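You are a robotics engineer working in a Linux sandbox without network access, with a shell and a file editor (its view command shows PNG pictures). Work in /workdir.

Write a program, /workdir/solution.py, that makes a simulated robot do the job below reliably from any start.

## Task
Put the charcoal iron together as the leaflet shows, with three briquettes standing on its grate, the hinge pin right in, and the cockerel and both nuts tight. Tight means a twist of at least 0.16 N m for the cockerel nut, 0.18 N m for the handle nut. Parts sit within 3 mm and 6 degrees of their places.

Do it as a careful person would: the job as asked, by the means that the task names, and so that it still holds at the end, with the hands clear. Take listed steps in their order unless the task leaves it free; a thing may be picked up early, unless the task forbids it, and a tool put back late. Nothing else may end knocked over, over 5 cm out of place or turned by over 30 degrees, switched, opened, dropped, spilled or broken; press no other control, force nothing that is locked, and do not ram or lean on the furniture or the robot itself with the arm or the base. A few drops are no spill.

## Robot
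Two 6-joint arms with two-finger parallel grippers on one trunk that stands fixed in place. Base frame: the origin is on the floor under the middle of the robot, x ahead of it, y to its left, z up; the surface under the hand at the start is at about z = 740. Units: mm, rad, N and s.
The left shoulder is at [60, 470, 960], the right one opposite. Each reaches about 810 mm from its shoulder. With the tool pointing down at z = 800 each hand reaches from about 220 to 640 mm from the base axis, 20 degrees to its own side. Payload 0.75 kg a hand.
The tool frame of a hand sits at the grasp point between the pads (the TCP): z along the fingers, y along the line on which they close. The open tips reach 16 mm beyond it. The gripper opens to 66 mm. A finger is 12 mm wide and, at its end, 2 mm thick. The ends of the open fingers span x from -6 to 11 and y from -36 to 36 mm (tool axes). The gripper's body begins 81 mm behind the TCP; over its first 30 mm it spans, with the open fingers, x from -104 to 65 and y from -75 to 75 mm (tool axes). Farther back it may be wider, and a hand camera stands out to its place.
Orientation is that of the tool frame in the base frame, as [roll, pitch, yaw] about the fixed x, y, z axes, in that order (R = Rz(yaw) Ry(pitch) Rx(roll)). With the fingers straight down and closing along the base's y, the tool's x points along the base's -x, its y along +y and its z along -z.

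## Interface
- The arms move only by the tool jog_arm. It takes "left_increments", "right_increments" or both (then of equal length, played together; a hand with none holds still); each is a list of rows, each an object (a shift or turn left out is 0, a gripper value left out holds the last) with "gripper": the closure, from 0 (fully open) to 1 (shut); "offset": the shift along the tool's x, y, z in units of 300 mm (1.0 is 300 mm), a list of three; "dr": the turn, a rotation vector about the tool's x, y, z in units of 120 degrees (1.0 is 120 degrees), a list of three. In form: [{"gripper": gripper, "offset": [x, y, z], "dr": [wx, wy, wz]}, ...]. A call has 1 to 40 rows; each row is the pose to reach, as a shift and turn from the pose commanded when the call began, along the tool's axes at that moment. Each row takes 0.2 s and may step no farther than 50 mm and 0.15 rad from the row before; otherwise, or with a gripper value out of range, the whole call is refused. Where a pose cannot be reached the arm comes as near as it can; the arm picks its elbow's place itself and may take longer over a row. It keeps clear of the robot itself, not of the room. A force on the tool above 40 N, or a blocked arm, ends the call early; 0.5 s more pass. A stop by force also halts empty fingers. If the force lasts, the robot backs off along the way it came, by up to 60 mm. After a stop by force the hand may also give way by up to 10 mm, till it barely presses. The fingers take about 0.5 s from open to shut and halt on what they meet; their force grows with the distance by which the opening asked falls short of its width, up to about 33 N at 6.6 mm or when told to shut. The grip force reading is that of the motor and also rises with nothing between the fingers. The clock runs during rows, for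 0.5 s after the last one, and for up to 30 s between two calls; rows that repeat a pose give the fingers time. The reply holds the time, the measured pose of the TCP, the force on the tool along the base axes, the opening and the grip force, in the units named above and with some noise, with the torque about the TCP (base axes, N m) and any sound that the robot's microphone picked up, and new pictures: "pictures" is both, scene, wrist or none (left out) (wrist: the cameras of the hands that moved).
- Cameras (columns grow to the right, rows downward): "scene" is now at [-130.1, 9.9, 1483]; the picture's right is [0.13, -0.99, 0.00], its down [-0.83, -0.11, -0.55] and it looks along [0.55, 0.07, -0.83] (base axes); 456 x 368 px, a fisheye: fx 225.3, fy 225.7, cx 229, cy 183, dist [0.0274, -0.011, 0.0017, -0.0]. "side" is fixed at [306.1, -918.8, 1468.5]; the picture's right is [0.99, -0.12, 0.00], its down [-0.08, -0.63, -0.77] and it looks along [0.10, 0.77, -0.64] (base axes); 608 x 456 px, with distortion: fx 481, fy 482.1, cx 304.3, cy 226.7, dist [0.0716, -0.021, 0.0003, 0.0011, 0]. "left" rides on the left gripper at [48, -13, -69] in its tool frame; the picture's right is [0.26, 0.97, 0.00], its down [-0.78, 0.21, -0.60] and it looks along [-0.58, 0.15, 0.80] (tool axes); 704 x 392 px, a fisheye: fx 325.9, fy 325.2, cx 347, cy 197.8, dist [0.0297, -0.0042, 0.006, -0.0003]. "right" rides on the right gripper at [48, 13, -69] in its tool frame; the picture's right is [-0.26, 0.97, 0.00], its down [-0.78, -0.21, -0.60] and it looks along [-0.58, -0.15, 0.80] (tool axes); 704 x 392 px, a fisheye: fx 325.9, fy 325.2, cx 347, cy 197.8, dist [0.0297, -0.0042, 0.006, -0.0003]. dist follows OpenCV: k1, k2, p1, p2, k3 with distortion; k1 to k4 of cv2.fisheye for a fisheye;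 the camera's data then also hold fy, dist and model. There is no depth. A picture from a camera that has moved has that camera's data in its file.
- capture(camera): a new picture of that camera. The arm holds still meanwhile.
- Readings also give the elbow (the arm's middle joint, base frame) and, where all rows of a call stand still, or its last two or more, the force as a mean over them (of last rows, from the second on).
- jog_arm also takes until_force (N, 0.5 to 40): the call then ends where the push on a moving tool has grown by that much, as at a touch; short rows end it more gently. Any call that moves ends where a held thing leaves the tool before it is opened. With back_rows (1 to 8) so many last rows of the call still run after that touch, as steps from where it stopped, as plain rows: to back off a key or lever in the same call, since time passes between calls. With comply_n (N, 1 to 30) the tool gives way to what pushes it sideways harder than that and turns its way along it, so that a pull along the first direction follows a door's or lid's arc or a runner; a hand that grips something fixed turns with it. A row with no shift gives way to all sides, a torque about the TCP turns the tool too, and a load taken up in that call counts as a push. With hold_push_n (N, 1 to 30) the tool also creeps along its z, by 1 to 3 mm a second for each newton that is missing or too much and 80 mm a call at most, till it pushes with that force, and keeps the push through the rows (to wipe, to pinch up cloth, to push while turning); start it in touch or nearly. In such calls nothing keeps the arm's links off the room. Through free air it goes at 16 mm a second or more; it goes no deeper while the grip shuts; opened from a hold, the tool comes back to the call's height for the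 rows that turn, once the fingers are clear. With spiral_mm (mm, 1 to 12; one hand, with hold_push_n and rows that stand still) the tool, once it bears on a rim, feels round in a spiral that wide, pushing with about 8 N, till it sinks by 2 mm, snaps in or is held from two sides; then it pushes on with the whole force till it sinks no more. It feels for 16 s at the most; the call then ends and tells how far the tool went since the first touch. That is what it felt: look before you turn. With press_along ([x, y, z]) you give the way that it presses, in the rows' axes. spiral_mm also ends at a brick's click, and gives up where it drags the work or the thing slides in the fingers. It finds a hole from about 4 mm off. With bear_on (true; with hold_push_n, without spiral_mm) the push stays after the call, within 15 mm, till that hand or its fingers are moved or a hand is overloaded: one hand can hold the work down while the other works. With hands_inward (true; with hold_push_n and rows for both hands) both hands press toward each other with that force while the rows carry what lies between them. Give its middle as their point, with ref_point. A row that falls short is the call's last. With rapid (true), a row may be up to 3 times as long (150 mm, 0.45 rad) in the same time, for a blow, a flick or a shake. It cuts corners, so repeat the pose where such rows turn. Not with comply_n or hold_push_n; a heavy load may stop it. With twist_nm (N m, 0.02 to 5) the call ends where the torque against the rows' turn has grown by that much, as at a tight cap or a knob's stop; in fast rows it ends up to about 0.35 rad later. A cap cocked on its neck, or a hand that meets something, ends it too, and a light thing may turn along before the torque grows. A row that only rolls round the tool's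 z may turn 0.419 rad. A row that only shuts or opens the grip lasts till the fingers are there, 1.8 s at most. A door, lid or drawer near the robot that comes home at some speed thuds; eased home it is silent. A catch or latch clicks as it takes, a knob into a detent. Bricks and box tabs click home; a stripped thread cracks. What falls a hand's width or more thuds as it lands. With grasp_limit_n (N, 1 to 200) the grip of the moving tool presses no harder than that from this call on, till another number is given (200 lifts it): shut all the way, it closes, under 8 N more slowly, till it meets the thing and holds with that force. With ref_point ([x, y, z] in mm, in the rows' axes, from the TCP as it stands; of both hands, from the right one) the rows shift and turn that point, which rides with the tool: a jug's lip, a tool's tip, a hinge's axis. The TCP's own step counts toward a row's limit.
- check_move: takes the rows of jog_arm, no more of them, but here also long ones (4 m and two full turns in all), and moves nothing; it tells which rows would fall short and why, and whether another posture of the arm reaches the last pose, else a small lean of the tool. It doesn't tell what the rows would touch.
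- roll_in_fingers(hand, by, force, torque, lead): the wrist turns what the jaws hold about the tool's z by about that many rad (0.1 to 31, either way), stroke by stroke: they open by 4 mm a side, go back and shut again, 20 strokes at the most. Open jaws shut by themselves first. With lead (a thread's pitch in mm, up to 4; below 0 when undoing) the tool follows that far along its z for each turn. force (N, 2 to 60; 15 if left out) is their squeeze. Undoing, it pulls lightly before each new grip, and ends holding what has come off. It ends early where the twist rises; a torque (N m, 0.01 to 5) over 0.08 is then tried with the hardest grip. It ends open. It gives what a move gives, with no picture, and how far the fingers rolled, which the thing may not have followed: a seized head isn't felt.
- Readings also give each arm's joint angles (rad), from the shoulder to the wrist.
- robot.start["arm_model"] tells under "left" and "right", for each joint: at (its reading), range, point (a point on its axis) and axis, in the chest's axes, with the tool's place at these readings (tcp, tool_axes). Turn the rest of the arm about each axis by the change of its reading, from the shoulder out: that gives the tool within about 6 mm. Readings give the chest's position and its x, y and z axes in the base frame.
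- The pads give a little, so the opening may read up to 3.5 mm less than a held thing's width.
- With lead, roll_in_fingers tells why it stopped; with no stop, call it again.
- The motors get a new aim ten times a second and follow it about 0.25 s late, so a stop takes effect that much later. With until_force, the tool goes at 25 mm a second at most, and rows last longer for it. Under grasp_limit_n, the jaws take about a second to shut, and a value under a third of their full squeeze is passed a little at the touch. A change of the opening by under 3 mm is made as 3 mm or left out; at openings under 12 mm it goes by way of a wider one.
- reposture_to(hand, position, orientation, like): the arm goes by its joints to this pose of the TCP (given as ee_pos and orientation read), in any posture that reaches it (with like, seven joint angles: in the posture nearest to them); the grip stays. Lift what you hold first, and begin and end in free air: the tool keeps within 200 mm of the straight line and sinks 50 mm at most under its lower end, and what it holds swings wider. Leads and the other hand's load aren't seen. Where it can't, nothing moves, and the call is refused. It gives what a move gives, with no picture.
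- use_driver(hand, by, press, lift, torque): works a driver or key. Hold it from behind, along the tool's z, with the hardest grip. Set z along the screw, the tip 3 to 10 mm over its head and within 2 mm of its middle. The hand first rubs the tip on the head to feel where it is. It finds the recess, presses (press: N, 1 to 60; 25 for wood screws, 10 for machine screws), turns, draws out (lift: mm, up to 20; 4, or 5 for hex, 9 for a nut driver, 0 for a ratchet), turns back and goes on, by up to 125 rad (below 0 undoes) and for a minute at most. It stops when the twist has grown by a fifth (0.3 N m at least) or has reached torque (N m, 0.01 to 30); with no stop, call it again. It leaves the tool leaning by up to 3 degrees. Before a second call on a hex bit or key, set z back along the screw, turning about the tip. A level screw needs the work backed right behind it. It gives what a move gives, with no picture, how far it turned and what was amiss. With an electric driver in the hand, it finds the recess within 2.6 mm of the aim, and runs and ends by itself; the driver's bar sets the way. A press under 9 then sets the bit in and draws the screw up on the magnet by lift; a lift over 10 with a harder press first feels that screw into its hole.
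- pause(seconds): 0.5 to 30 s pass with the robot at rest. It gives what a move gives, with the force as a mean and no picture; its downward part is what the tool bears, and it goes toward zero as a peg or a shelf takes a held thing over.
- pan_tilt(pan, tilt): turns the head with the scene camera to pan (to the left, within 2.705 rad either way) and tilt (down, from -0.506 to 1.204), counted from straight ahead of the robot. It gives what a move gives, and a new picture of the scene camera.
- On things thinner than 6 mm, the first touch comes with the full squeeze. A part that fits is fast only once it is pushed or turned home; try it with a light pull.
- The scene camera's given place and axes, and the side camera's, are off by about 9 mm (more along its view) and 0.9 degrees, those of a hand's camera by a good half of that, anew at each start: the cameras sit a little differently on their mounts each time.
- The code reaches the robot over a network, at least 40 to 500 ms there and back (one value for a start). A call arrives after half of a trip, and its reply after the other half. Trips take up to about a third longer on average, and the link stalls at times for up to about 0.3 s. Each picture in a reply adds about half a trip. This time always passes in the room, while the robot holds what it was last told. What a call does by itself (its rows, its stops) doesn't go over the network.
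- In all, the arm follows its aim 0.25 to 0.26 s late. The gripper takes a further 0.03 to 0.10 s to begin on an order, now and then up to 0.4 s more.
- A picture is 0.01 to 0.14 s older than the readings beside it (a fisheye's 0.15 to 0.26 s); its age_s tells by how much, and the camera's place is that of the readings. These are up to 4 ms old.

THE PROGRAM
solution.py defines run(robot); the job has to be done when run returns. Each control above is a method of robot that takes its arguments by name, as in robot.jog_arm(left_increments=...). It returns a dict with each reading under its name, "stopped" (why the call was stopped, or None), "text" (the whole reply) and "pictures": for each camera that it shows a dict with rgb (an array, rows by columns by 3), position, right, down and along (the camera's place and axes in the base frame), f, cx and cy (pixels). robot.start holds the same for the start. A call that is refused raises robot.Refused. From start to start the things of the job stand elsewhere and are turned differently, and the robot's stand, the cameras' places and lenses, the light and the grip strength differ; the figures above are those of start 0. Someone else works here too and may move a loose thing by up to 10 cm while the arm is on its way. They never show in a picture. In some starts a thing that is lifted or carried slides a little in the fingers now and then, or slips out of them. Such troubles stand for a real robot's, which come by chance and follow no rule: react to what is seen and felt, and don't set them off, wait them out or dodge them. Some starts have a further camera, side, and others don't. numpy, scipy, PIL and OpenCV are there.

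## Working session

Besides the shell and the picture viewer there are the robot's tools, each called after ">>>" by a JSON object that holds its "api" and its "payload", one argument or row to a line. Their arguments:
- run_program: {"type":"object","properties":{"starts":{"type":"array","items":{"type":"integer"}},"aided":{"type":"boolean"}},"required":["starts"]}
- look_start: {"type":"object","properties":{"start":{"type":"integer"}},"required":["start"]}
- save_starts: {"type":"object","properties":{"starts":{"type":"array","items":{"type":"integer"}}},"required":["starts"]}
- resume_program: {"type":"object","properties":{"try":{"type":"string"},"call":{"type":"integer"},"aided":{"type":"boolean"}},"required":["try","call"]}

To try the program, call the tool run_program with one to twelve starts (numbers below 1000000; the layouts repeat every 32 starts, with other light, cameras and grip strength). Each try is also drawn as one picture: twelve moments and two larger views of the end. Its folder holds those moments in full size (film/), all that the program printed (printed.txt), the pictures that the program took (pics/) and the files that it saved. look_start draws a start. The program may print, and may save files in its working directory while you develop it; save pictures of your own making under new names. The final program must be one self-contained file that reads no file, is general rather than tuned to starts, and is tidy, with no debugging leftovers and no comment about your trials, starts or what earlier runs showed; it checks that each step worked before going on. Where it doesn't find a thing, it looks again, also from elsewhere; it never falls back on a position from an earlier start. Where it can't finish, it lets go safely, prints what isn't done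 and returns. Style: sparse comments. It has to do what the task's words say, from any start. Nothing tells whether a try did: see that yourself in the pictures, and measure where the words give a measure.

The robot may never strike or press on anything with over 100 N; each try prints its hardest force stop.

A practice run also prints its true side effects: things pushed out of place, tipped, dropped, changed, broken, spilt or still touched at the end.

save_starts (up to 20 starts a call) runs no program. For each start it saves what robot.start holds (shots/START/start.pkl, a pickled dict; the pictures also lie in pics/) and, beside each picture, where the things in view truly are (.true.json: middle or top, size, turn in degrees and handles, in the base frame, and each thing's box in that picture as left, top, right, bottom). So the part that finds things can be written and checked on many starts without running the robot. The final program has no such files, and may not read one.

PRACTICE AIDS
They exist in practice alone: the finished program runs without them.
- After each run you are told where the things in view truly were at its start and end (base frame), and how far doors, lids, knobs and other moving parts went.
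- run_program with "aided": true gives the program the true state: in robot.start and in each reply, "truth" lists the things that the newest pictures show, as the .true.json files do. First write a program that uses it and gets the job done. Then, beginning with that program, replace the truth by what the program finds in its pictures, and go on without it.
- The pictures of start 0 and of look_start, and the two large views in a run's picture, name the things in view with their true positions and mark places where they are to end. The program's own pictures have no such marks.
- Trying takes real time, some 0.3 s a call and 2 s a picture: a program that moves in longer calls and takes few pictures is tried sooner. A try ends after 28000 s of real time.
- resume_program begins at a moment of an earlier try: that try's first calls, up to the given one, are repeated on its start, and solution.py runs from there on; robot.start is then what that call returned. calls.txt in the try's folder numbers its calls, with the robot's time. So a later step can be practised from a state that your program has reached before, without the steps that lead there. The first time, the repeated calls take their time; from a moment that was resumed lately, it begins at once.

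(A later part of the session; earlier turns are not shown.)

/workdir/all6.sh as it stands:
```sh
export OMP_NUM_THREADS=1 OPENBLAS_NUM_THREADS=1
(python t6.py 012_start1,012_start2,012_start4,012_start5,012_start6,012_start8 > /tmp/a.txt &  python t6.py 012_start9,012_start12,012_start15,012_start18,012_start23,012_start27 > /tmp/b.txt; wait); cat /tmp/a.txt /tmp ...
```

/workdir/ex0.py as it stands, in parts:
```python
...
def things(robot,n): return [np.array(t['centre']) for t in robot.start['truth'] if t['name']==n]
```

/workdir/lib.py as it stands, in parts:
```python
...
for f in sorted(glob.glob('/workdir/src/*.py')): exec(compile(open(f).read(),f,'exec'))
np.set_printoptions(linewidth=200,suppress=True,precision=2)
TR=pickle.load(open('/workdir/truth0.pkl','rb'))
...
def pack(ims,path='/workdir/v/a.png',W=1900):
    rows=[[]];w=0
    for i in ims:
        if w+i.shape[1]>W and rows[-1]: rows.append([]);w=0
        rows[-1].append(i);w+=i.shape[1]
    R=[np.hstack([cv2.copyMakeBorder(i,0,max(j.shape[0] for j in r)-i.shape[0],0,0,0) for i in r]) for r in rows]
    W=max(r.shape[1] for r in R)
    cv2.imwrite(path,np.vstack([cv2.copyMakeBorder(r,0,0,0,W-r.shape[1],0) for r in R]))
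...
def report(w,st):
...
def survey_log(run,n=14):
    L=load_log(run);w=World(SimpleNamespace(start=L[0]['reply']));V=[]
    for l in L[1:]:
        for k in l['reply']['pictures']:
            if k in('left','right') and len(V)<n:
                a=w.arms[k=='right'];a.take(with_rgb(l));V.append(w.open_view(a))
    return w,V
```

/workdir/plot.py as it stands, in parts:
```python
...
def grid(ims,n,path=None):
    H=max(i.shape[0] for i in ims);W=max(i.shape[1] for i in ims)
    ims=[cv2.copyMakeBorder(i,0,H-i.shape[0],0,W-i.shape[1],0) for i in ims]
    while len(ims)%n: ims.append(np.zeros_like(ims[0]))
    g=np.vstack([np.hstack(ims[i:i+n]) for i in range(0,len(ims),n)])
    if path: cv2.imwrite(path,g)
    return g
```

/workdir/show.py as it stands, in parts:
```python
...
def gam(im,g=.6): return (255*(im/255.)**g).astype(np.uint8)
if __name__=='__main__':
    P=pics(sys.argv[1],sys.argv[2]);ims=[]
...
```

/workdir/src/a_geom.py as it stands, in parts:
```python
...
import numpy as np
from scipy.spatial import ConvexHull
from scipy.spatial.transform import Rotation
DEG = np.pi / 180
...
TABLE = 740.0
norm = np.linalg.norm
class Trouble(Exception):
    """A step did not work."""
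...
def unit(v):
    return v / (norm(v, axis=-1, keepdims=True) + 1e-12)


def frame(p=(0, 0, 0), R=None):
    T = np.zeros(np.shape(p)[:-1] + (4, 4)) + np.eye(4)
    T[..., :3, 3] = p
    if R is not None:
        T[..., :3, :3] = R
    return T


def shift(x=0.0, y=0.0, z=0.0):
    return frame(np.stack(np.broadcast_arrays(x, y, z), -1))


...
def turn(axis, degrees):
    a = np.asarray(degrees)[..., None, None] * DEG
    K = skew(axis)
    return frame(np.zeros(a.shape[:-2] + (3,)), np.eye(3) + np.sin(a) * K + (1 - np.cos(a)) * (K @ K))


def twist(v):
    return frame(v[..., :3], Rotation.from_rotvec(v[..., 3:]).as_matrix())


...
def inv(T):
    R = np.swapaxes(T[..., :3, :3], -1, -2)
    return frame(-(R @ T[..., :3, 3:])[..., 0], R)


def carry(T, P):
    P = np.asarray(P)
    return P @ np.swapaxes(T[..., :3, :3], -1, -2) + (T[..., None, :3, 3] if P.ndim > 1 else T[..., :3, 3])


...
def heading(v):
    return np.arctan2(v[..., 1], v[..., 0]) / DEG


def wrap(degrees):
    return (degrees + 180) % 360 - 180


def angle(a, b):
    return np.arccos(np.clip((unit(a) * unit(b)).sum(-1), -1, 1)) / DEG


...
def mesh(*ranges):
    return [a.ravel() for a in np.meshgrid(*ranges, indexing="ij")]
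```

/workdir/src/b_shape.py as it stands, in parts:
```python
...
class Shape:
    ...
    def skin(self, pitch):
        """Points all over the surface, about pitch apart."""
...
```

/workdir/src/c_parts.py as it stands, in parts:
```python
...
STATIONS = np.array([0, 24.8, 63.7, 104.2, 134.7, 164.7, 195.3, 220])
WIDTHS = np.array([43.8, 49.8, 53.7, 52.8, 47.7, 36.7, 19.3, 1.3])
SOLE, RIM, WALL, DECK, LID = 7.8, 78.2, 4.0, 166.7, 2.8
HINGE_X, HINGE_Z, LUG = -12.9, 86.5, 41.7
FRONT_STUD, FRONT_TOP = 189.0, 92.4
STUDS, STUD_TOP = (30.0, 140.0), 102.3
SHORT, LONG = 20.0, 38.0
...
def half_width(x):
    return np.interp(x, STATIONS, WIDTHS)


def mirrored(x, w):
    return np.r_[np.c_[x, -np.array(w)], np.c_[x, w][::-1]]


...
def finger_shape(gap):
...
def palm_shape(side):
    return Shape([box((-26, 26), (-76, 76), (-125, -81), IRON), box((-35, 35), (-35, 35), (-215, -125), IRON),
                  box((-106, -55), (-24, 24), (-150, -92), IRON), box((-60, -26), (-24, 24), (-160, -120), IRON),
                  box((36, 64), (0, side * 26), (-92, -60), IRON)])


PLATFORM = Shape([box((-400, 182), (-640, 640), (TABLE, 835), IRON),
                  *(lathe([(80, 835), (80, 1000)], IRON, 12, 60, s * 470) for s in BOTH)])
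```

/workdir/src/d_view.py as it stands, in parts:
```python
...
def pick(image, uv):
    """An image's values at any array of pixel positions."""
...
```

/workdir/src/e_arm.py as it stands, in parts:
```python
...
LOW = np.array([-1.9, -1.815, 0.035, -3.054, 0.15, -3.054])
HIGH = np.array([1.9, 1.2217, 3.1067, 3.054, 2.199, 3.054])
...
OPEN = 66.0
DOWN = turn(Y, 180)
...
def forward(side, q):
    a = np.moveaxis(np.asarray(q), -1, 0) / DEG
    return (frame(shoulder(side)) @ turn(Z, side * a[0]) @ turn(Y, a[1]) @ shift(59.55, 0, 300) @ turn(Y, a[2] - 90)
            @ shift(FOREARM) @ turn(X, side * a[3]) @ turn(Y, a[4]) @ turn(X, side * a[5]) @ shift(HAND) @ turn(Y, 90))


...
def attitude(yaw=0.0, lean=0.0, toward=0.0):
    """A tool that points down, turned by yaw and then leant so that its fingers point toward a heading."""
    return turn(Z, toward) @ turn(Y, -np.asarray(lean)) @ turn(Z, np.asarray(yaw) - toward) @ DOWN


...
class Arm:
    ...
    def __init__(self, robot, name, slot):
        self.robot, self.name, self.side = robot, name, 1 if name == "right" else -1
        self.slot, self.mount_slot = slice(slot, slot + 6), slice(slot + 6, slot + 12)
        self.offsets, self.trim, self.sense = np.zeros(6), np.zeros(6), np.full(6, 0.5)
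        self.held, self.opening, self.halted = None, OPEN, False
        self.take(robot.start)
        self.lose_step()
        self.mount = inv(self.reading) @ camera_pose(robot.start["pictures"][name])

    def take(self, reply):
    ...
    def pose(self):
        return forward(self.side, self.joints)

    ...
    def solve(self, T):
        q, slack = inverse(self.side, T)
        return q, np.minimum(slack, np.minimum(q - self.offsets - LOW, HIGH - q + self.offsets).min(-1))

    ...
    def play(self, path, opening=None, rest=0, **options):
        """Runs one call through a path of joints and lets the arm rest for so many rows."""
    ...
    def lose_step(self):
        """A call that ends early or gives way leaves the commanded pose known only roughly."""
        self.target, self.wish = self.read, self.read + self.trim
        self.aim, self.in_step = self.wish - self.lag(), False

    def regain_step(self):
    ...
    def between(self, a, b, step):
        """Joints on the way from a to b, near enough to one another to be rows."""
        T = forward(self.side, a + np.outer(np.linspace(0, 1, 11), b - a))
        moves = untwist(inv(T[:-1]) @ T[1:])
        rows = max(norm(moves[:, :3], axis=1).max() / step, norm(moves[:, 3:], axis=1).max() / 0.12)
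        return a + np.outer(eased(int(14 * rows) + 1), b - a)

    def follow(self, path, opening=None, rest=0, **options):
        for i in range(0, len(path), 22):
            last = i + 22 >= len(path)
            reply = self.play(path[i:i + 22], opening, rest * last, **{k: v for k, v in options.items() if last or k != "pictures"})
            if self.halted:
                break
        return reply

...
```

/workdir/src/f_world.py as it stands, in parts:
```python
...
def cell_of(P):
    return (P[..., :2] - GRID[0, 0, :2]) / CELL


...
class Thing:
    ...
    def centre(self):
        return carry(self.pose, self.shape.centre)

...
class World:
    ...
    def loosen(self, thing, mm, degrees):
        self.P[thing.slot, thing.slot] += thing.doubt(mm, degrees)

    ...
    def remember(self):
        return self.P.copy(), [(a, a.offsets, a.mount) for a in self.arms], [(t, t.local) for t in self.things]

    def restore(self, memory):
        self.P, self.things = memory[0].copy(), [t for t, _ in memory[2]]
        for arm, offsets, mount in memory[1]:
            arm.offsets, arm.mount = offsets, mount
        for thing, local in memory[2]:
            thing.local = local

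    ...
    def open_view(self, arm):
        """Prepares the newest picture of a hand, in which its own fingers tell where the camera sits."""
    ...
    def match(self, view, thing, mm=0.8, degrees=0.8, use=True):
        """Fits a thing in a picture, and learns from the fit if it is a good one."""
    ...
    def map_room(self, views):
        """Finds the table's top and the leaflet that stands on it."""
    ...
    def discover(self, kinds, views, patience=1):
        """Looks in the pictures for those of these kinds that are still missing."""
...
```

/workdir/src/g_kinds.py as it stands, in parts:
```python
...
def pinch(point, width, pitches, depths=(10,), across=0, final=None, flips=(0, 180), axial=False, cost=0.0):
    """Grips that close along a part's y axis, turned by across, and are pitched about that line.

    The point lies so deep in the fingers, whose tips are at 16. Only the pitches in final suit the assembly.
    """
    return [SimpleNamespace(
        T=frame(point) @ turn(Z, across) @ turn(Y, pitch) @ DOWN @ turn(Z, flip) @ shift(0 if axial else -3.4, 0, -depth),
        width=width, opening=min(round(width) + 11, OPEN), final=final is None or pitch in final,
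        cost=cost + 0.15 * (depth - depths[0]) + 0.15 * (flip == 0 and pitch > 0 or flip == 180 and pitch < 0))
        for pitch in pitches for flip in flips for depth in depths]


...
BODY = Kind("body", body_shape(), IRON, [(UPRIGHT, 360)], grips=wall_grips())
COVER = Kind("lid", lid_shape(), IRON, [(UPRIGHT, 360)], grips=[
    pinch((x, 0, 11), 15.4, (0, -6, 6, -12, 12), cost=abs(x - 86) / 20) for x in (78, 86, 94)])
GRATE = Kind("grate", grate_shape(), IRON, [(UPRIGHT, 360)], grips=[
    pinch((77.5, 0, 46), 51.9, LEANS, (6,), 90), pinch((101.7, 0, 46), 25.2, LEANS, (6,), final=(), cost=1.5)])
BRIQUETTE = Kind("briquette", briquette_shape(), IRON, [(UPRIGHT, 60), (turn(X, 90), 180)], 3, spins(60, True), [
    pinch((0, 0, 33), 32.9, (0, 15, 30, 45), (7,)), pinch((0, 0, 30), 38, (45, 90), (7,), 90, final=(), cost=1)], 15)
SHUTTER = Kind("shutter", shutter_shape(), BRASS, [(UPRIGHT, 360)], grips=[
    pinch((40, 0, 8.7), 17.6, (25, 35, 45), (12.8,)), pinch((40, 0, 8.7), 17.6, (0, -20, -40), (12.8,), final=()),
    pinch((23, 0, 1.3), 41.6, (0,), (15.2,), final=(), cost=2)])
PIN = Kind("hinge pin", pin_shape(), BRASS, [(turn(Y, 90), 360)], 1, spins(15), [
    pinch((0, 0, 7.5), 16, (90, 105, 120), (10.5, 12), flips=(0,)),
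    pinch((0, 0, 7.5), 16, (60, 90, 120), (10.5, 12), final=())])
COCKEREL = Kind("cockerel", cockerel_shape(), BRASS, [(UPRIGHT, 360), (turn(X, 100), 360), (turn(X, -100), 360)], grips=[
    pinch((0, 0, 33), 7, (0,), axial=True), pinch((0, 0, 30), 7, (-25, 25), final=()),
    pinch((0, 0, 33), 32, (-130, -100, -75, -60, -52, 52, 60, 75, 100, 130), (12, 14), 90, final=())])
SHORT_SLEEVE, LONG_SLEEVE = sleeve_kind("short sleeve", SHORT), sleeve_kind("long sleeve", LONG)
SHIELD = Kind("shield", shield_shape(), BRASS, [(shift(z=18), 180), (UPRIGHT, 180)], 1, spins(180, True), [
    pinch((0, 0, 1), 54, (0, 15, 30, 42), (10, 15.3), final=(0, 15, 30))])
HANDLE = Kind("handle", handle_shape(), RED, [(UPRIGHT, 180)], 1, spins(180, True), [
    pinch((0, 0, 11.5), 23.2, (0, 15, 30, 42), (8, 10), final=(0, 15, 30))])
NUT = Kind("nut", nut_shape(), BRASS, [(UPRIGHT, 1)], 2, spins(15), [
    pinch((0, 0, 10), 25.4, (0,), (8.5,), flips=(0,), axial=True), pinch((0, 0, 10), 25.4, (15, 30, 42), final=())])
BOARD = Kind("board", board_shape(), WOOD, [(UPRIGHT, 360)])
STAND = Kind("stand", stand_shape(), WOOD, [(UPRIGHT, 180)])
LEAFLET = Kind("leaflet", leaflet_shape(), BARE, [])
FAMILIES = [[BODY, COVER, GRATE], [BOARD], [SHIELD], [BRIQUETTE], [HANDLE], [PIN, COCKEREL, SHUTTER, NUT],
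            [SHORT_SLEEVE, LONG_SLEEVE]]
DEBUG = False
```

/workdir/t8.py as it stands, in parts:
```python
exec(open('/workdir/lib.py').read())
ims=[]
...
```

```bash
cd /workdir; python - <<'E'
s=open('src/g_kinds.py').read()
s=s.replace(" + 0.15 * (flip == 0 and pitch > 0 or flip == 180 and pitch < 0))",")")
s=s.replace("(90, 105, 120), (10.5, 12), flips=(0,))","(90, 105, 120), (10.5, 12), flips=(180,))")
s=s.replace("DEBUG = False\n",'''FIXED = (BOARD, STAND, LEAFLET)
DEBUG = False


def stage(kind, seat, entry, way_out=Z):
    """A step of the leaflet: the part's seat in the iron's frame, and how far out it begins to mate."""
    way = frame(np.outer(np.linspace(0, entry + 25, int(entry / 20) + 3), way_out))
    return SimpleNamespace(kind=kind, seat=seat, entry=entry, way_out=way_out, way=way)


def on_studs(kind, height, xs=STUDS):
    return [stage(kind, shift(x, 0, RIM + height), STUD_TOP - height) for x in xs]


STAGES = [stage(SHUTTER, shift(-0.4, 0, 16.5) @ turn(Y, -90), 30),
          stage(GRATE, shift(5.3, 0, SOLE), RIM - SOLE),
          *(stage(BRIQUETTE, shift(x, 0, SOLE + 9.5), RIM - SOLE - 9.5) for x in (133.3, 82.8, 33.3)),
          stage(COVER, shift(z=RIM), 17),
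          stage(PIN, shift(HINGE_X, -LUG - 16, HINGE_Z) @ turn(X, -90), 88, -Y),
          stage(COCKEREL, shift(FRONT_STUD, 0, RIM + LID), FRONT_TOP - RIM - LID),
          *on_studs(SHORT_SLEEVE, LID), *on_studs(SHIELD, LID + SHORT, [np.mean(STUDS)]),
          *on_studs(LONG_SLEEVE, LID + SHORT + 2), *on_studs(HANDLE, LID + SHORT + 2 + LONG, [np.mean(STUDS)]),
          *on_studs(NUT, LID + SHORT + 2 + LONG + 23)]
''')
open('src/g_kinds.py','w').write(s)
E
cat > src/h_shop.py <<'E'


# Moving the hands among the things, and looking at them

def separation(a, A, pitch, b, B):
    """The gap between shape a at each of the poses A and shape b at B."""
    T = inv(B) @ A
    gap = b.distance(carry(T, a.centre[None])) - a.radius
    near = gap < 25
    if near.any():
        gap[near] = np.minimum(b.distance(carry(T[near], a.skin(pitch))), a.distance(carry(inv(T[near]), b.corners)))
    return gap


class Shop(World):
    def __init__(self, robot):
        super().__init__(robot)
        self.parked, self.last_view, self.lost = set(), None, []

    def gaps(self, arm, tools, opening, load=None, skip=()):
        """The room that a hand and its load have at each pose, by obstacle; None is the table and the walls."""
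        parts = [(finger_shape(round(opening)), tools, 5, 0), (palm_shape(arm.side), tools, 14, 3)]
        if load:
            parts.append((load.shape, tools @ load.local, 7, 0))
        obstacles = {t: (t.shape, t.pose) for t in self.things if t is not load and t not in skip}
        obstacles[PLATFORM] = PLATFORM, np.eye(4)
        gaps = {key: np.min([separation(a, A, pitch, *obstacle) - margin for a, A, pitch, margin in parts], 0)
                for key, obstacle in obstacles.items()}
        corners = np.concatenate([carry(A, a.corners) for a, A, *_ in parts], 1)
        gaps[None] = np.minimum(corners - self.bounds[0], self.bounds[1] - corners).min((1, 2))
        return gaps

    def room(self, arm, tools, opening, load=None, skip=()):
        return np.min(list(self.gaps(arm, tools, opening, load, skip).values()), 0)

    def route(self, arm, end, opening):
        """The joints at the corners of a free way up, across and down."""
        def room(a, b):
            return self.room(arm, forward(arm.side, arm.between(a, b, 30)), opening, arm.held).min()

        start = arm.goal
        ends = forward(arm.side, [start, end])
        first, last = np.minimum([room(start, start), room(end, end)], 4) - 1
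        best = -12, None
        for turning_point in (None, arm.solve(self.park_pose(arm))[0]):
            for level in (0, 820, 860, 900, 950, 1000, 1060):
                raised = arm.solve(shift(z=np.maximum(level - ends[:, 2, 3], 0)) @ ends)[0]
                a, b = (np.clip(q, LOW + arm.offsets, HIGH + arm.offsets) if abs(q - p).max() < 1.5 else p
                        for q, p in zip(raised, (start, end)))
                across = [a, b] if turning_point is None else [a, turning_point, b]
                spare = min(room(start, a) - first, room(b, end) - last, *(room(*leg) - 15 for leg in zip(across, across[1:])))
                best = max(best, (spare, [start, *across, end]), key=lambda option: option[0])
                if spare >= 0:
                    return best[1]
            if best[0] > -5:
                break
        if best[1] is None:
            raise Trouble("no free way for the hand")
        return best[1]

    def go(self, arm, T, opening=None, **options):
        if not arm.in_step:
            arm.regain_step()
        arm.trim = np.zeros(6)
        corners = self.route(arm, arm.solve(T)[0], arm.gap if arm.held else max(arm.opening, opening or 0))
        legs = [arm.between(a, b, 32 if arm.held else 44) for a, b in zip(corners, corners[1:])]
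        arm.follow(np.concatenate(legs), opening, **options)
        self.require_free(arm)

    def require_free(self, arm):
        if arm.halted:
            raise Trouble(f"the {arm.name} arm was halted: {arm.reply['stopped'] or 'out of reach'}")

    def park_pose(self, arm):
        return shift(270, -430 * arm.side, 1070) @ DOWN

    def park(self, arm):
        if arm not in self.parked:
            self.go(arm, self.park_pose(arm))
            self.parked.add(arm)

    def travel(self, arm, T, opening=None):
        """Takes a hand to a pose for a look, with the other one out of the way."""
        self.park(self.arms[arm.side < 0])
        self.parked.discard(arm)
        self.go(arm, T, opening, rest=3, pictures="wrist")

    def snap(self, arm):
        if arm.name not in arm.reply["pictures"]:
            arm.play([arm.goal], rest=2, pictures="wrist")
        moved = abs(arm.read - arm.read_at_picture).sum()
        self.P[arm.slot, arm.slot] += np.eye(6) * (0.08 * DEG) ** 2 * (moved + 0.03)
        self.last_view = self.open_view(arm)
        arm.read_at_picture, arm.reply = arm.read, dict(arm.reply, pictures={})
        return self.last_view

    def look(self, arm, *wanted):
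        """Updates all that shows in a new picture, and tells whether the wanted things are seen in it."""
        view = self.snap(arm)
        eye = self.camera(view)[:3, 3]
        for thing in sorted(self.things, key=lambda t: norm(t.centre - eye) / t.shape.radius):
            if thing.kind is not LEAFLET and thing not in wanted and thing is not arm.held:
                fit = self.match(view, thing)
                plain = fit.share > 0.7 and fit.count > 70 and thing.parent is None
                thing.misses = 0 if fit.good else thing.misses + plain
        seen = [self.spot(view, thing) for thing in wanted if thing is not arm.held]
        if arm.held:
            seen.append(self.spot(view, arm.held) or arm.held not in wanted)
        for thing in [t for t in self.things if t.misses > 1 and t.kind not in FIXED]:
            self.lose(thing)
        TRACE(self, 'look', view, wanted, seen)
        return all(seen)

    def spot(self, view, thing):
        """Fits a thing that matters now, also if it has shifted somewhat."""
        if thing.parent is view.arm:
            slight, wide = ((0.3, 0.05, 0.3), (0.2, 0.8, 0.2)), ((4, 0.5, 4), (2, 12, 2))
        else:
            slight, wide = ((0.2, 0.2, 0.05), (0.05, 0.05, 0.2)), ((7, 7, 0.3), (0.3, 0.3, 10))
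        self.loosen(thing, *slight)
        before = self.remember()
        near = self.match(view, thing)
        if near.good and near.score > 0.6 and near.doubt < 8:
            return True
        after = self.remember()
        self.restore(before)
        self.loosen(thing, *wide)
        far = self.match(view, thing)
        if far.good and far.score > max(0.42, near.good * near.score + 0.06):
            return True
        self.restore(after)
        return near.good and near.score > 0.38

    def lose(self, thing):
        TRACE(self, 'lost', thing)
        if isinstance(thing.parent, Arm):
            thing.parent.held = None
        self.lost.append(thing.centre)
        self.things.remove(thing)

    def outlook(self, arm, point, distance, earlier):
        """A free tool pose from which the camera sees a point from above, unlike the earlier pictures."""
        yaw, lean, toward, farther = mesh(np.arange(-180, 180, 20), [10, 24, 38], np.arange(0, 360, 45), [1, 1.3, 1.7])
        R = attitude(yaw, lean, toward)
        camera = R @ arm.mount
        sight = camera[:, :3, :3] @ unit(np.array([0, -0.08, 1]))
        T = frame(point - (distance * farther)[:, None] * sight - camera[:, :3, 3], R[:, :3, :3])
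        q, slack = arm.solve(T)
        cost = 4 * (1 + sight[:, 2]) + 1.5 * farther + 0.25 * norm(q - arm.joints, axis=1) + 0.01 / np.maximum(slack, 0.01)
        for view in earlier:
            cost += 0.6 * np.exp(-norm(q - view.read, axis=1) ** 2 / 0.5) * (view.arm is arm)
            cost += np.exp(-norm((T @ arm.mount - self.camera(view))[:, :3, 3], axis=1) / 60)
        order = [i for i in np.argsort(cost) if slack[i] > 0.1]
        for i in range(0, len(order), 40):
            batch = T[order[i:i + 40]]
            free = self.room(arm, batch, OPEN, arm.held) > 20
            if free.any():
                return batch[free.argmax()]
        return None

    def glance(self, point, distance, views, arm=None):
        arm = arm or self.arms[int(point[1] < 0)]
        T = self.outlook(arm, np.r_[point[:2], TABLE], distance, views)
        if T is not None:
            self.travel(arm, T, None if arm.held else OPEN)
            views.append(self.snap(arm))

    def missing(self):
        return [kind for family in FAMILIES for kind in family if len(self.all(kind)) < kind.count]

    def survey(self, distance, aside=0):
        """Pictures of the whole table."""
        views = []
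        for arm in self.arms:
            for x, y in ((340, 470), (600, 480), (620, 260), (360, 250), (340, 30), (540, -10), (470, 140)):
                self.glance(np.array([x + aside, -arm.side * (y + aside)]), distance, views, arm)
        return views

    def identify(self, views, patience=1):
        for family in FAMILIES:
            self.discover(family, views, patience)
        for shield in self.all(SHIELD):
            if shield.parent is None and shield.centre[2] > TABLE + 13 and not self.all(STAND):
                self.add(STAND, shift(*shield.centre[:2], TABLE) @ turn(Z, heading(shield.pose[:, 0])), (2, 2, 0.3), (0.2, 0.2, 2))
        TRACE(self, 'identify', views)

    def first_survey(self):
        views = self.survey(340)
        for family in FAMILIES[:2]:
            self.discover(family, views)
        self.map_room(views)
        self.identify(views)
        self.identify(views, 2)
        if self.missing():
            self.identify(views + self.survey(250, 40), 2)

    def recover_lost(self):
        """Looks for the things that were not where they had been, first around there."""
        for point in self.lost:
            views = [self.last_view]
            for distance, dx, dy in ((280, 0, 0), (330, 0, 0), (250, 70, 70), (250, -70, -70), (250, 70, -70), (250, -70, 70)):
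                if self.missing():
                    self.glance(point[:2] + [dx, dy], distance, views)
                    for thing in self.things:
                        if thing.kind is not LEAFLET:
                            self.match(views[-1], thing)
                    self.identify(views[-3:])
        self.lost = []

    def need(self, kind):
        """A loose thing of this kind."""
        for attempt in range(3):
            self.recover_lost()
            loose = [t for t in self.all(kind) if not isinstance(t.parent, Thing)]
            if loose:
                return min(loose, key=lambda t: (t.parent is None, norm(t.centre - [350, 0, TABLE])))
            if attempt < 2:
                self.identify(self.survey(300 - 70 * attempt, 60 * attempt - 30), 3)
        raise Trouble(f"the {kind.name} was not found")
E
cat > src/i_plan.py <<'E'


# Planning grips, and where the heavy body is dragged to

LIFTS = shift(z=np.array([0, 12, 30, 55]))
FIRST_LOOK = shift(z=40), shift(z=-65)
BENCH = np.arange(290, 460, 15), np.arange(-150, 151, 15), np.arange(-180, 180, 12)
FOOTING, GYRATION = np.array([95.0, 0, 0]), 65.0


def effort(arm, tools, opening):
    """What tool poses cost by reach, lean and view, apart from the things around; infinite if impossible."""
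    cost = np.full(tools.shape[:-2], np.inf)
    sane = (tools[..., 2, 2] < -0.3) & (abs(tools[..., 2, 1]) < 0.55)
    T = tools[sane]
    q, slack = arm.solve(T)
    w = opening / 2 + 2
    P = carry(T, [(-1.5, w, 16), (-1.5, -w, 16), (8.4, w, 16), (8.4, -w, 16), (67, 13 * arm.side, -57), (-109, 0, -89),
                  (-109, 0, -150), (-29, 78, -78), (-29, -78, -78), (29, 78, -78), (29, -78, -78)])
    clear = np.minimum(P[..., 2] - TABLE, np.maximum(P[..., 0] - 185, P[..., 2] - 835)).min(-1)
    sight = T[:, 2, :3] @ [-0.45, 0, 0.89]
    cost[sane] = np.where((slack > 0.04) & (clear > 0.3), 0.1 / (abs(slack) + 0.05) + 2 * (1 + T[:, 2, 2])
                          + 0.7 * (1 + sight) + 0.03 * abs(q[:, 5]), np.inf)
    return cost


def cheapest_chain(cost, grip_cost, fee, ending):
    """The cheapest places and grips, in turn, from place 0 to an ending, with up to two stops."""
    after, options, plans = ending, [], []
    for _ in range(3):
        put = (cost + after[:, None]).argmin(0)
        onward = cost + grip_cost + cost[put, np.arange(len(put))] + after[put]
        options.insert(0, (onward.argmin(1), put))
        chain, place = [], 0
        for grips, places in options:
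            chain += [(place, grips[place]), (places[grips[place]], grips[place])]
            place = chain[-1][0]
        plans.append((onward[0].min(), chain))
        after = fee + onward.min(1)
    return min(plans, key=lambda plan: plan[0])


def footprint(P):
    """Roughly the distance of points, in the iron's frame, from the body as seen from above."""
    return np.maximum(abs(P[..., 1]) - half_width(P[..., 0]), np.maximum(-22 - P[..., 0], P[..., 0] - 220))


@lru_cache(None)
def pulls(x, y):
    """How the body slides, step by step, when it is pulled in various directions at a point."""
    arm = np.array([x, y, 0]) - FOOTING
    a = (heading(arm) + np.arange(-105, 106, 15)) * DEG
    v = np.c_[np.cos(a), np.sin(a), 0 * a]
    spin = np.cross(arm, v) / GYRATION ** 2
    step = twist(np.c_[v, spin] / norm(v + np.cross(spin, arm), axis=1)[:, None])
    step = np.linalg.matrix_power(step, 15)
    return frame(FOOTING) @ np.stack([np.linalg.matrix_power(step, n) for n in range(1, 17)], 1) @ frame(-FOOTING)


class Planner(Shop):
    def __init__(self, robot):
        super().__init__(robot)
        self.reserved = []

    def loose_things(self):
        return [t for t in self.things if t.parent is None and t.kind not in (*FIXED, BODY, SHIELD)]

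    def spots(self, thing):
        """Free poses on the table where a thing could be set down, and what each costs."""
        free = np.uint8(self.inland > 6)
        for P in self.reserved + [carry(t.pose, t.shape.corners) for t in self.things if t is not thing]:
            cv2.fillConvexPoly(free, cv2.convexHull(np.int32(cell_of(P).round())), 0)
        space = np.uint8(np.minimum(CELL * cv2.distanceTransform(free, cv2.DIST_L2, 3), 255))
        places = shift(*mesh(np.arange(280, 640, 30), np.arange(-540, 541, 30)), TABLE)
        places = places[pick(space, cell_of(places[:, :3, 3])) * 255 > 18]
        poses, fees = [], []
        for rank, (rest, period) in enumerate(r for r in thing.kind.rests if carry(r[0], thing.shape.corners)[:, 2].min() < 1):
            T = (places[:, None] @ turn(Z, np.arange(0, period, 30)) @ rest).reshape(-1, 4, 4)
            room = 255 * pick(space, cell_of(carry(T, thing.shape.skin(15)))).min(1)
            poses.append(T[room > 12])
            fees.append(1.5 + (rank > 0) + 8 / room[room > 12] + norm(carry(poses[-1], thing.shape.centre) - thing.centre, axis=1) / 500)
        return np.concatenate(poses), np.concatenate(fees)

    def hindrance(self, arm, thing, pose, grip, way, skip):
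        """What the things around add to the cost of a grip at a pose, and the gaps to them."""
        tool = pose @ grip.T
        tools = way @ tool
        q, slack = arm.solve(tools)
        if slack.min() < 0.01 or abs(np.diff(q, axis=0)).max() > 1.5:
            return np.inf, {}
        if way is LIFTS:
            tools = np.concatenate([tools, [FIRST_LOOK[0] @ tool @ FIRST_LOOK[1]]])
        gaps = {key: gap.min() for key, gap in self.gaps(arm, tools, grip.opening, skip=[thing]).items()}
        least = min(gap + 1.5 * (key is None or key in self.all(BOARD)) + 6 * (key is None) for key, gap in gaps.items() if key not in skip)
        return np.inf if least < 1.5 or gaps[None] < 0.2 else 2 * max(1 - least / 8, 0) ** 2 + 0.05 / (slack.min() + 0.05), gaps

    @lru_cache(None)
    def grips(self, kind, arm):
        """The grips in which the hand keeps off the part itself."""
        return [g for g in kind.grips if min(
            separation(shape, g.T[None], 4, kind.shape, np.eye(4))[0] - margin
            for shape, margin in ((finger_shape(g.opening), 0.2), (palm_shape(arm.side), 2))) > 0]

    def plan(self, thing, goal=None, way=None, skip=()):
        """The grips and puts that take a thing to its goal, or out of the way if there is none."""
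        kind = thing.kind
        holds = [(arm, grip) for arm in self.arms for grip in self.grips(kind, arm)]
        grip_cost = [grip.cost + thing.failures[arm, id(grip)] for arm, grip in holds]
        if thing.parent:
            holds.append((thing.parent, SimpleNamespace(**{**vars(thing.grip), "T": inv(thing.local)})))
            grip_cost.append(0)
        for stops in (False, True)[goal is None:]:
            spots, fees = self.spots(thing) if stops else (np.zeros((0, 4, 4)), np.zeros(0))
            poses = np.concatenate([[thing.pose, thing.pose if goal is None else goal], spots])[:, None] @ kind.same
            cost = np.stack([effort(arm, poses @ grip.T, grip.opening) for arm, grip in holds], -1)
            cost[1, :, [not grip.final for _, grip in holds]] = np.inf
            checked = {}
            if thing.parent:
                cost[0], cost[0, 0, -1], checked[0, 0, len(holds) - 1] = np.inf, 0, {}
            least, fee = cost.min(1), np.r_[np.inf, np.inf, fees]
            ending = fee + least.min(1) if goal is None else np.r_[np.inf, 0, fees + np.inf]
            for _ in range(500):
                total, chain = cheapest_chain(least, np.array(grip_cost), fee, ending)
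                chain = [(place, cost[place, :, hold].argmin(), hold) for place, hold in chain]
                fresh = [link for link in chain if link not in checked]
                if total > (30 if stops else 5.5):
                    break
                if not fresh:
                    return [SimpleNamespace(arm=holds[h][0], grip=holds[h][1], same=kind.same[s], pose=poses[p, s],
                                            gaps=checked[p, s, h]) for p, s, h in chain]
                p, s, h = fresh[0]
                extra, checked[p, s, h] = self.hindrance(holds[h][0], thing, poses[p, s], holds[h][1], way if p == 1 else LIFTS, skip)
                cost[p, s, h] += extra
                least[p, h] = cost[p, :, h].min()
        return None

    def bench_costs(self):
        """What the assembly would cost with the body at each pose of a grid."""
        x, y, yaw = mesh(*BENCH)
        poses = shift(x, y, TABLE) @ turn(Z, yaw) @ frame(-FOOTING)
        total = np.where(self.obstruction(poses)[0] > 12, 0, np.inf)
        for step in [s for s in STAGES if s.kind in (NUT, COCKEREL, SHUTTER, PIN, COVER)]:
            kind, live, costs = step.kind, np.isfinite(total), []
            for arm in self.arms:
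                grips = [g for g in self.grips(kind, arm) if g.final]
                holds = np.concatenate([kind.same[::3 if kind is PIN else 6] @ g.T for g in grips[::1 + len(grips) // 6]])
                tools = poses[live, None, None] @ step.way[[0, -1], None] @ step.seat @ holds
                near = all(t.centre[1] * arm.side < 100 for t in self.all(kind))
                costs.append(effort(arm, tools, 30).max(1).min(1) + 1.5 * (not near))
            total[live] += np.min(costs, 0)
        total = np.minimum(total - total.min(), 12).reshape([len(r) for r in BENCH])
        return np.where(total < 12, uniform_filter(total, 3, mode=("nearest", "nearest", "wrap")), np.inf)

    def obstruction(self, poses):
        """For poses of the body: the room from the table's edge and what must stay, and the loose things too near."""
        loose, back = self.loose_things(), inv(poses)
        room = 255 * pick(self.inland, cell_of(carry(poses, np.c_[mirrored(STATIONS[::2], WIDTHS[::2]), np.zeros(8)]))).min(-1) + 12
        crowd = np.zeros(room.shape, int)
        for thing in self.things:
            if thing.kind is not BODY:
                P = carry(thing.pose, thing.shape.skin(14))
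                P = P[P[:, 2] < TABLE + 110] * [1, 1, 0]
                near = norm((carry(poses, FOOTING) - thing.centre)[..., :2], axis=-1) < thing.shape.radius + 150
                gap = np.full(room.shape, 99.0)
                gap[near] = footprint(carry(back[near], np.unique((P / 8).round(), axis=0) * 8)).min(-1)
                if thing in loose:
                    crowd |= (gap < 20) << loose.index(thing)
                else:
                    room = np.minimum(room, gap)
        return room, crowd

    def drags(self, pose, banned):
        """The single drags of the body from a pose, with their costs and the loose things in their way."""
        found, least = [], min(self.obstruction(pose[None])[0][0] - 1, 12)
        for arm in self.arms:
            best = {}
            for grip in self.grips(BODY, arm):
                if (arm, id(grip)) not in banned and np.isfinite(effort(arm, pose @ grip.T, grip.opening)):
                    best.setdefault(tuple(carry(grip.T, [3.4, 0, 7])[:2].round()), []).append(grip)
            for point, grips in best.items():
                paths = pose @ pulls(*point)
                tools = paths @ np.array([g.T for g in grips])[:, None, None]
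                jumps = abs(np.diff(arm.solve(tools)[0], axis=2, prepend=arm.solve(tools[:, :, :1])[0])).max(-1) > 1
                cost = np.maximum.accumulate(np.where(jumps, np.inf, effort(arm, tools, 15)), 2)
                room, crowd = self.obstruction(paths)
                crowd, which = np.bitwise_or.accumulate(crowd, 1), cost.argmin(0)
                cost = cost.min(0) + 1 + 0.03 * np.arange(16) + 0.6 * (abs(np.arange(15) - 7) > 6)[:, None]
                found += [SimpleNamespace(arm=arm, grip=grips[which[i, n]], path=paths[i, :n + 1], cost=cost[i, n], crowd=crowd[i, n])
                          for i, n in np.argwhere(np.isfinite(cost) & (np.minimum.accumulate(room, 1) > least))]
        return found

    def plan_drags(self, pose, bench, banned):
        """The drags, if any, that are worth their cost."""
        x, y, yaw = mesh(*BENCH)
        good = np.argsort(bench.ravel())[:400:2]

        def worth(poses):
            at = np.c_[carry(poses, FOOTING)[:, :2], heading(poses[..., 0])]
            cell = np.int32(((at - [r[0] for r in BENCH]) / [15, 15, 12]).round()) % [999, 999, 30]
            there = np.where((cell < bench.shape).all(1), bench[tuple(np.minimum(cell, np.array(bench.shape) - 1).T)], np.inf)
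            way = np.hypot(at[:, :1] - x[good], at[:, 1:2] - y[good]) / 60 + abs(wrap(at[:, 2:] - yaw[good])) / 40
            return there, (bench.ravel()[good] + way).min(1)

        beam = [(0.0, 0, [], pose)]
        best = worth(pose[None])[0][0], []
        for _ in range(4):
            reached = [(cost + d.cost + 1.5 * int(d.crowd & ~crowd).bit_count(), crowd | d.crowd, steps + [d], d.path[-1])
                       for cost, crowd, steps, start in beam if cost + 1.3 < best[0] for d in self.drags(start, banned)]
            if not reached:
                break
            costs, (there, hope) = np.array([r[0] for r in reached]), worth(np.array([r[3] for r in reached]))
            best = min(best, ((costs + there).min(), reached[(costs + there).argmin()][2]), key=lambda plan: plan[0])
            beam = []
            for i in np.argsort(costs + hope):
                if all(norm((reached[i][3] - other[3])[:2] @ [[0, 200], [0, 0], [0, 0], [1, 1]], axis=0).max() > 50 for other in beam):
                    beam.append(reached[i])
                if len(beam) == 6:
                    break
        if not np.isfinite(best[0]):
            raise Trouble("no way was found to bring the body within reach")
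        return best[1]
E
python - <<'E'
s=open('/workdir/src/a_geom.py').read()
s=s.replace("from scipy.spatial import ConvexHull","from scipy.ndimage import uniform_filter\nfrom scipy.spatial import ConvexHull")
open('/workdir/src/a_geom.py','w').write(s)
s=open('/workdir/src/e_arm.py').read()
s=s.replace("        self.lose_step()\n        self.mount","        self.lose_step()\n        self.read_at_picture = self.read\n        self.mount")
open('/workdir/src/e_arm.py','w').write(s)
s=open('/workdir/lib.py').read()
s=s.replace("w=World(","w=Planner(").replace("np.set_printoptions","def TRACE(*a): pass\nnp.set_printoptions")
s+='''
class Pk(pickle.Pickler):
    def persistent_id(s,o):
        if isinstance(o,Kind): return 'K',o.name
        if isinstance(o,Shape):
            return next(('S',k.name) for k in KINDS if k.shape is o)
        if isinstance(o,View) or type(o).__name__=='Recorder': return 'N',''
        if isinstance(o,SimpleNamespace) and id(o) in GRIPID: return 'G',GRIPID[id(o)]
class Unpk(pickle.Unpickler):
    def find_class(s,m,n): return globals()[n] if n in('Job','Planner','Arm','Thing') else super().find_class(m,n)
    def persistent_load(s,p):
        K={k.name:k for k in KINDS}
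        return K[p[1]] if p[0]=='K' else K[p[1]].shape if p[0]=='S' else K[p[1][0]].grips[p[1][1]] if p[0]=='G' else None
KINDS=[k for f in FAMILIES for k in f]+[STAND,LEAFLET]
GRIPID={id(g):(k.name,i) for k in KINDS for i,g in enumerate(k.grips)}
def dump(w,path):
    for a in w.arms: a.reply=dict(a.reply,pictures={})
    Pk(open(path,'wb')).dump(w)
def load(path): return Unpk(open(path,'rb')).load()
'''
open('/workdir/lib.py','w').write(s)
E
cat > t6.py <<'E'
exec(open('/workdir/lib.py').read())
cv2.setNumThreads(1)
for p in sys.argv[1].split(','):
    st=int(p.split('start')[1]);DEBUG=len(sys.argv)>2
    t0=time.time();w,V=survey_log(p)
    for f in FAMILIES[:2]: w.discover(f,V)
    w.map_room(V);w.identify(V);w.identify(V,2)
    print(st,round(time.time()-t0),report(w,st),w.bounds[:,1],flush=True)
    for a in w.arms: a.robot=None
    dump(w,f'worlds/{st}.pkl')
E
mkdir -p worlds; bash all6.sh | grep -i 'miss\|error\|line'; ls worlds
```

```text
1.pkl
12.pkl
15.pkl
18.pkl
2.pkl
23.pkl
27.pkl
4.pkl
5.pkl
6.pkl
8.pkl
9.pkl
```

```bash
cd /workdir; cat >> lib.py <<'E'
def topview(w,extra=(),z=.6):
    im=cv2.cvtColor(np.uint8(150+100*(w.inland>0)),cv2.COLOR_GRAY2BGR);im=cv2.resize(im,None,fx=3*z,fy=3*z)
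    px=lambda P:np.int32(cell_of(P)*3*z)
    for t in w.things: cv2.fillConvexPoly(im,cv2.convexHull(px(carry(t.pose,t.shape.corners))),[(60,60,60),(200,120,0),(0,170,220),(0,0,200),(130,180,230),(255,255,255)][t.kind.tone]) if t.kind in FIXED else 0
    for t in w.things: cv2.fillConvexPoly(im,cv2.convexHull(px(carry(t.pose,t.shape.corners))),[(60,60,60),(200,120,0),(0,170,220),(0,0,200),(130,180,230),(255,255,255)][t.kind.tone]) if t.kind not in FIXED else 0
    for P,c in extra: cv2.polylines(im,[cv2.convexHull(px(P))],True,c,1)
    return im.transpose(1,0,2)[::-1,::-1][:,int(120*z):-int(120*z)].copy()
E
cat > t9.py <<'E'
exec(open('/workdir/lib.py').read())
ims=[]
for st in sys.argv[1].split(','):
    w=load(f'worlds/{st}.pkl');b=w.all(BODY)[0];t0=time.time()
    bench=w.bench_costs();t1=time.time()
    D=w.plan_drags(b.pose,bench,set());t2=time.time()
    i=np.unravel_index(bench.argmin(),bench.shape)
    end=D[-1].path[-1] if D else b.pose
    crowd=np.bitwise_or.reduce([d.crowd for d in D]) if D else 0
    L=[t for k,t in enumerate(w.loose_things()) if crowd>>k&1]
    print(st,f'{t1-t0:.0f} {t2-t1:.0f}s best',[int(r[k]) for r,k in zip(BENCH,i)],round(bench.min(),1),'from',carry(b.pose,FOOTING)[:2].round(),round(heading(b.pose[:,0])),'end',carry(end,FOOTING)[:2].round(),round(heading(end[:,0])),[(d.arm.name[0],d.grip.T[:2,3].round().tolist(),round(angle(d.grip.T[:3,2],-Z)),len(d.path),round(float(d.cost),1)) for d in D],[t.kind.name for t in L],flush=True)
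    ims.append(topview(w,[(carry(d.path[-1],BODY.shape.corners),(0,150,0) if d is D[-1] else (255,0,255)) for d in D],.47))
    if len(sys.argv)>2:
        w.reserved=[carry(T,BODY.shape.corners*[1.1,1.3,1]) for d in D for T in d.path]
        def show(c): return ' '.join(f"{l.arm.name[0]}{angle((l.pose@l.grip.T)[:3,2],-Z):.0f}" for l in c) if c else 'NONE'
        out=[];t0=time.time()
        for t in L:
            c=w.plan(t);out.append(f'clear {t.kind.name} {show(c)}')
            if c: t.local=c[-1].pose
        b.local=end;w.reserved=[carry(end,BODY.shape.corners*[1.2,1.6,1])]
        for s in STAGES:
            t=w.need(s.kind);t1=time.time();c=w.plan(t,end@s.seat,end@s.way@inv(end))
            if not c or len(c)>2 or time.time()-t1>2: out.append(f'{t.kind.name} {show(c)} {time.time()-t1:.0f}s')
            w.put(t,b,s.seat,.1,.1)
        print('    ',round(time.time()-t0),'; '.join(out),flush=True)
pack(ims,f'v/p{sys.argv[1][0]}.png')
E
export OMP_NUM_THREADS=1; (python t9.py 1,2,4,5,6,8 x > /tmp/a.txt 2>&1 & python t9.py 9,12,15,18,23,27 x >/tmp/b.txt 2>&1; wait); cat /tmp/a.txt /tmp/b.txt | tail -40
```

```text
1 1 4s best [335, -30, 84] 2.1 from [506.  66.] 87 end [387.  40.] 34 [('l', [79.0, 51.0], 15, 6, 1.5), ('r', [-9.0, -38.0], 0, 7, 1.5)] ['handle']
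     16 clear handle r0 r0; shutter NONE 1s; cockerel NONE 9s; short sleeve r15 r15 l15 l15 2s; long sleeve r15 r15 l15 l15 2s; nut r15 r15 l0 l0 1s
2 1 4s best [335, -15, 84] 3.0 from [578.  42.] -94 end [409. 132.] 24 [('l', [2.0, -5.0], 15, 8, 1.7), ('l', [35.0, 49.0], 0, 14, 1.7)] ['lid']
     18 clear lid l12 l12; shutter r20 r20 r35 r55 1s; briquette l30 l30 l0 l0 1s; cockerel NONE 6s; short sleeve NONE 3s; short sleeve NONE 3s; shield NONE 0s; long sleeve r15 r15 l15 l15 2s; nut r0 r0 l0 l0 1s; nut r15 r15 l0 l0 1s
4 0 4s best [335, -15, 84] 3.0 from [533. -11.] -95 end [410. -81.] -40 [('r', [80.0, -51.0], 30, 12, 1.9)] ['handle', 'short sleeve']
     13 clear handle l0 l0; clear short sleeve r15 r15; shutter NONE 2s; grate l15 l15 r30 r30 0s; briquette l30 l30 r0 r0 1s; briquette NONE 1s; lid NONE 0s; cockerel r2 r0 r48 r52 r0 r0 6s
5 0 4s best [335, 30, -120] 3.8 from [521.  20.] -166 end [377.  36.] -115 [('l', [121.0, -48.0], 15, 10, 1.7), ('l', [77.0, -51.0], 0, 2, 1.3)] ['handle']
     14 clear handle l0 l0; shutter NONE 2s; briquette NONE 1s; hinge pin NONE 1s; cockerel r7 r0 r48 r52 r0 r1 4s; short sleeve r30 r30 l15 l15 2s; long sleeve r30 r30 l15 l15 1s; nut r15 r15 l0 l1 0s
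6 0 4s best [410, 120, 24] 3.4 from [540.  21.] -136 end [367.  19.] -112 [('l', [143.0, -43.0], 30, 5, 1.8), ('l', [112.0, -49.0], 0, 9, 1.6)] ['handle']
     18 clear handle l15 l15; shutter NONE 1s; briquette NONE 1s; hinge pin NONE 1s; cockerel r49 r52 r0 r0 3s; short sleeve r30 r30 l15 l15 3s; shield NONE 0s; long sleeve r30 r30 l15 l15 2s; long sleeve NONE 2s; nut NONE 3s
8 1 4s best [335, 45, -120] 2.0 from [392. 236.] -171 end [360.  93.] -136 [('l', [146.0, 42.0], 0, 11, 1.6)] ['handle']
     17 clear handle r15 r15; shutter r20 r20 l35 l55 1s; hinge pin r1 r0 l15 l21 1s; cockerel r21 r30 r40 r60 r0 r0 7s; short sleeve r15 r15 l15 l15 3s; short sleeve NONE 2s; shield NONE 0s; long sleeve r30 r30 l15 l15 1s; nut r0 r0 l0 l0 1s; nut r15 r15 l0 l0 1s
9 1 4s best [335, 0, 84] 3.8 from [570.  32.] -89 end [399.  84.] 23 [('l', [75.0, -51.0], 15, 12, 1.9), ('l', [150.0, 40.0], 15, 12, 2.2)] ['handle']
     18 clear handle r0 r0; shutter NONE 0s; briquette NONE 1s; cockerel NONE 7s; short sleeve NONE 3s; shield NONE 0s; long sleeve r0 r0 l15 l15 3s; nut r15 r15 l0 l0 1s; nut r30 r30 l0 l0 1s
12 0 4s best [380, 0, -96] 3.6 from [523.  20.] 62 end [407.  98.] 35 [('l', [79.0, 51.0], 15, 10, 1.8)] ['handle', 'short sleeve']
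     15 clear handle l0 l0; clear short sleeve r15 r15; cockerel r6 r0 l48 l52 l0 l0 4s; short sleeve r15 r15 l15 l15 2s; shield NONE 0s; long sleeve r0 r0 l15 l15 2s; handle l42 l42 l0 l0 1s; nut NONE 2s; nut NONE 2s
15 0 2s best [350, 60, -132] 1.2 from [485.  93.] 140 end [347.  89.] -122 [('l', [112.0, -49.0], 0, 16, 1.7)] ['handle']
     9 clear handle l15 l15; shutter r0 r0 l35 l55 0s; briquette NONE 1s; hinge pin r1 r0 l15 l15 1s; cockerel r48 r52 r0 r0 1s; short sleeve r15 r15 l15 l15 3s; shield NONE 0s; long sleeve r30 r30 l15 l15 1s; nut r30 r30 l0 l0 0s; nut r30 r30 l0 l0 0s
18 0 3s best [320, -75, 96] 0.9 from [470. -93.] 143 end [319. -70.] 100 [('r', [77.0, 51.0], 0, 9, 1.5), ('r', [119.0, 48.0], 0, 5, 1.4)] ['handle']
     6 clear handle l15 l15; grate l15 l15 r15 r15 0s; briquette NONE 1s; briquette l45 l45 l15 l15 1s; cockerel r9 r0 r48 r52 r0 r0 2s
23 1 3s best [320, -75, 96] 1.0 from [532. -78.] 36 end [ 431. -110.] -38 [('r', [75.0, -51.0], 15, 8, 1.7), ('r', [119.0, -48.0], 0, 4, 1.4)] []
     11 grate l0 l0 r30 r30 0s; briquette l15 l15 r15 r15 1s; briquette l30 l30 r0 r0 1s; briquette l0 l0 r15 r15 1s; lid NONE 0s; cockerel r0 r0 r48 r52 r0 r0 4s; handle NONE 1s; nut r15 r15 r0 r0 1s
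27 0 3s best [380, 90, -108] 1.5 from [619.  89.] -89 end [404. 145.] 19 [('l', [68.0, -52.0], 15, 8, 1.7), ('l', [75.0, 51.0], 15, 14, 1.9)] ['handle', 'shutter']
     12 clear handle l0 l0; clear shutter l0 l0; shutter r0 r0 l35 l55 1s; cockerel r38 r60 l0 l0 1s; short sleeve NONE 3s; shield NONE 0s; long sleeve r43 r45 l15 l15 1s; long sleeve NONE 3s; nut r15 r15 l0 l0 1s; nut r15 r15 l0 l0 1s
```

```bash
cd /workdir; cat > t10.py <<'E'
exec(open('/workdir/lib.py').read())
def why(w,t,goal,way):
    for name,P,W in(('pick',t.pose,LIFTS),('goal',goal,way)):
        R=Counter()
        for a in w.arms:
            for g in w.grips(t.kind,a):
                if name=='goal' and not g.final: continue
                for S in t.kind.same:
                    if not np.isfinite(effort(a,P@S@g.T,g.opening)): continue
                    c,gaps=w.hindrance(a,t,P@S,g,W,())
                    k=min(gaps,key=gaps.get) if gaps else 'reach'
                    R[a.name[0],'ok' if np.isfinite(c) else k.kind.name if isinstance(k,Thing) else 'plat' if k is PLATFORM else k]+=1
        print('     ',t.kind.name,name,t.centre.round(),dict(R))
if __name__=='__main__':
  for arg in sys.argv[1:]:
    st,x,y,yaw=map(int,arg.split(','));w=load(f'worlds/{st}.pkl');b=w.all(BODY)[0]
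    b.local=end=shift(x,y,TABLE)@turn(Z,yaw)@frame(-FOOTING);print(arg)
    w.reserved=[carry(end,BODY.shape.corners*[1.2,1.6,1])]
    crowd=w.obstruction(end[None])[1][0]
    for t in [t for k,t in enumerate(w.loose_things()) if crowd>>k&1]: t.local=w.plan(t)[-1].pose
    for s in STAGES:
        t=w.need(s.kind);way=end@s.way@inv(end);c=w.plan(t,end@s.seat,way)
        if not c: why(w,t,end@s.seat,way)
        w.put(t,b,s.seat,.1,.1)
print([(k.name,len(k.grips),len(w.grips(k,w.arms[0])),len([g for g in w.grips(k,w.arms[0]) if g.final])) for k in KINDS if k.grips])
E
export OMP_NUM_THREADS=1; python t10.py 1,387,40,34 18,319,-70,100 23,320,-75,96 5,377,36,-115 2,335,-15,84
```

```text
1,387,40,34Traceback (most recent call last):
  File "/workdir/t10.py", line 20, in <module>
    for t in [t for k,t in enumerate(w.loose_things()) if crowd>>k&1]: t.local=w.plan(t)[-1].pose
                                                                               ~~~~~~~~~^^^^
TypeError: 'NoneType' object is not subscriptable
```

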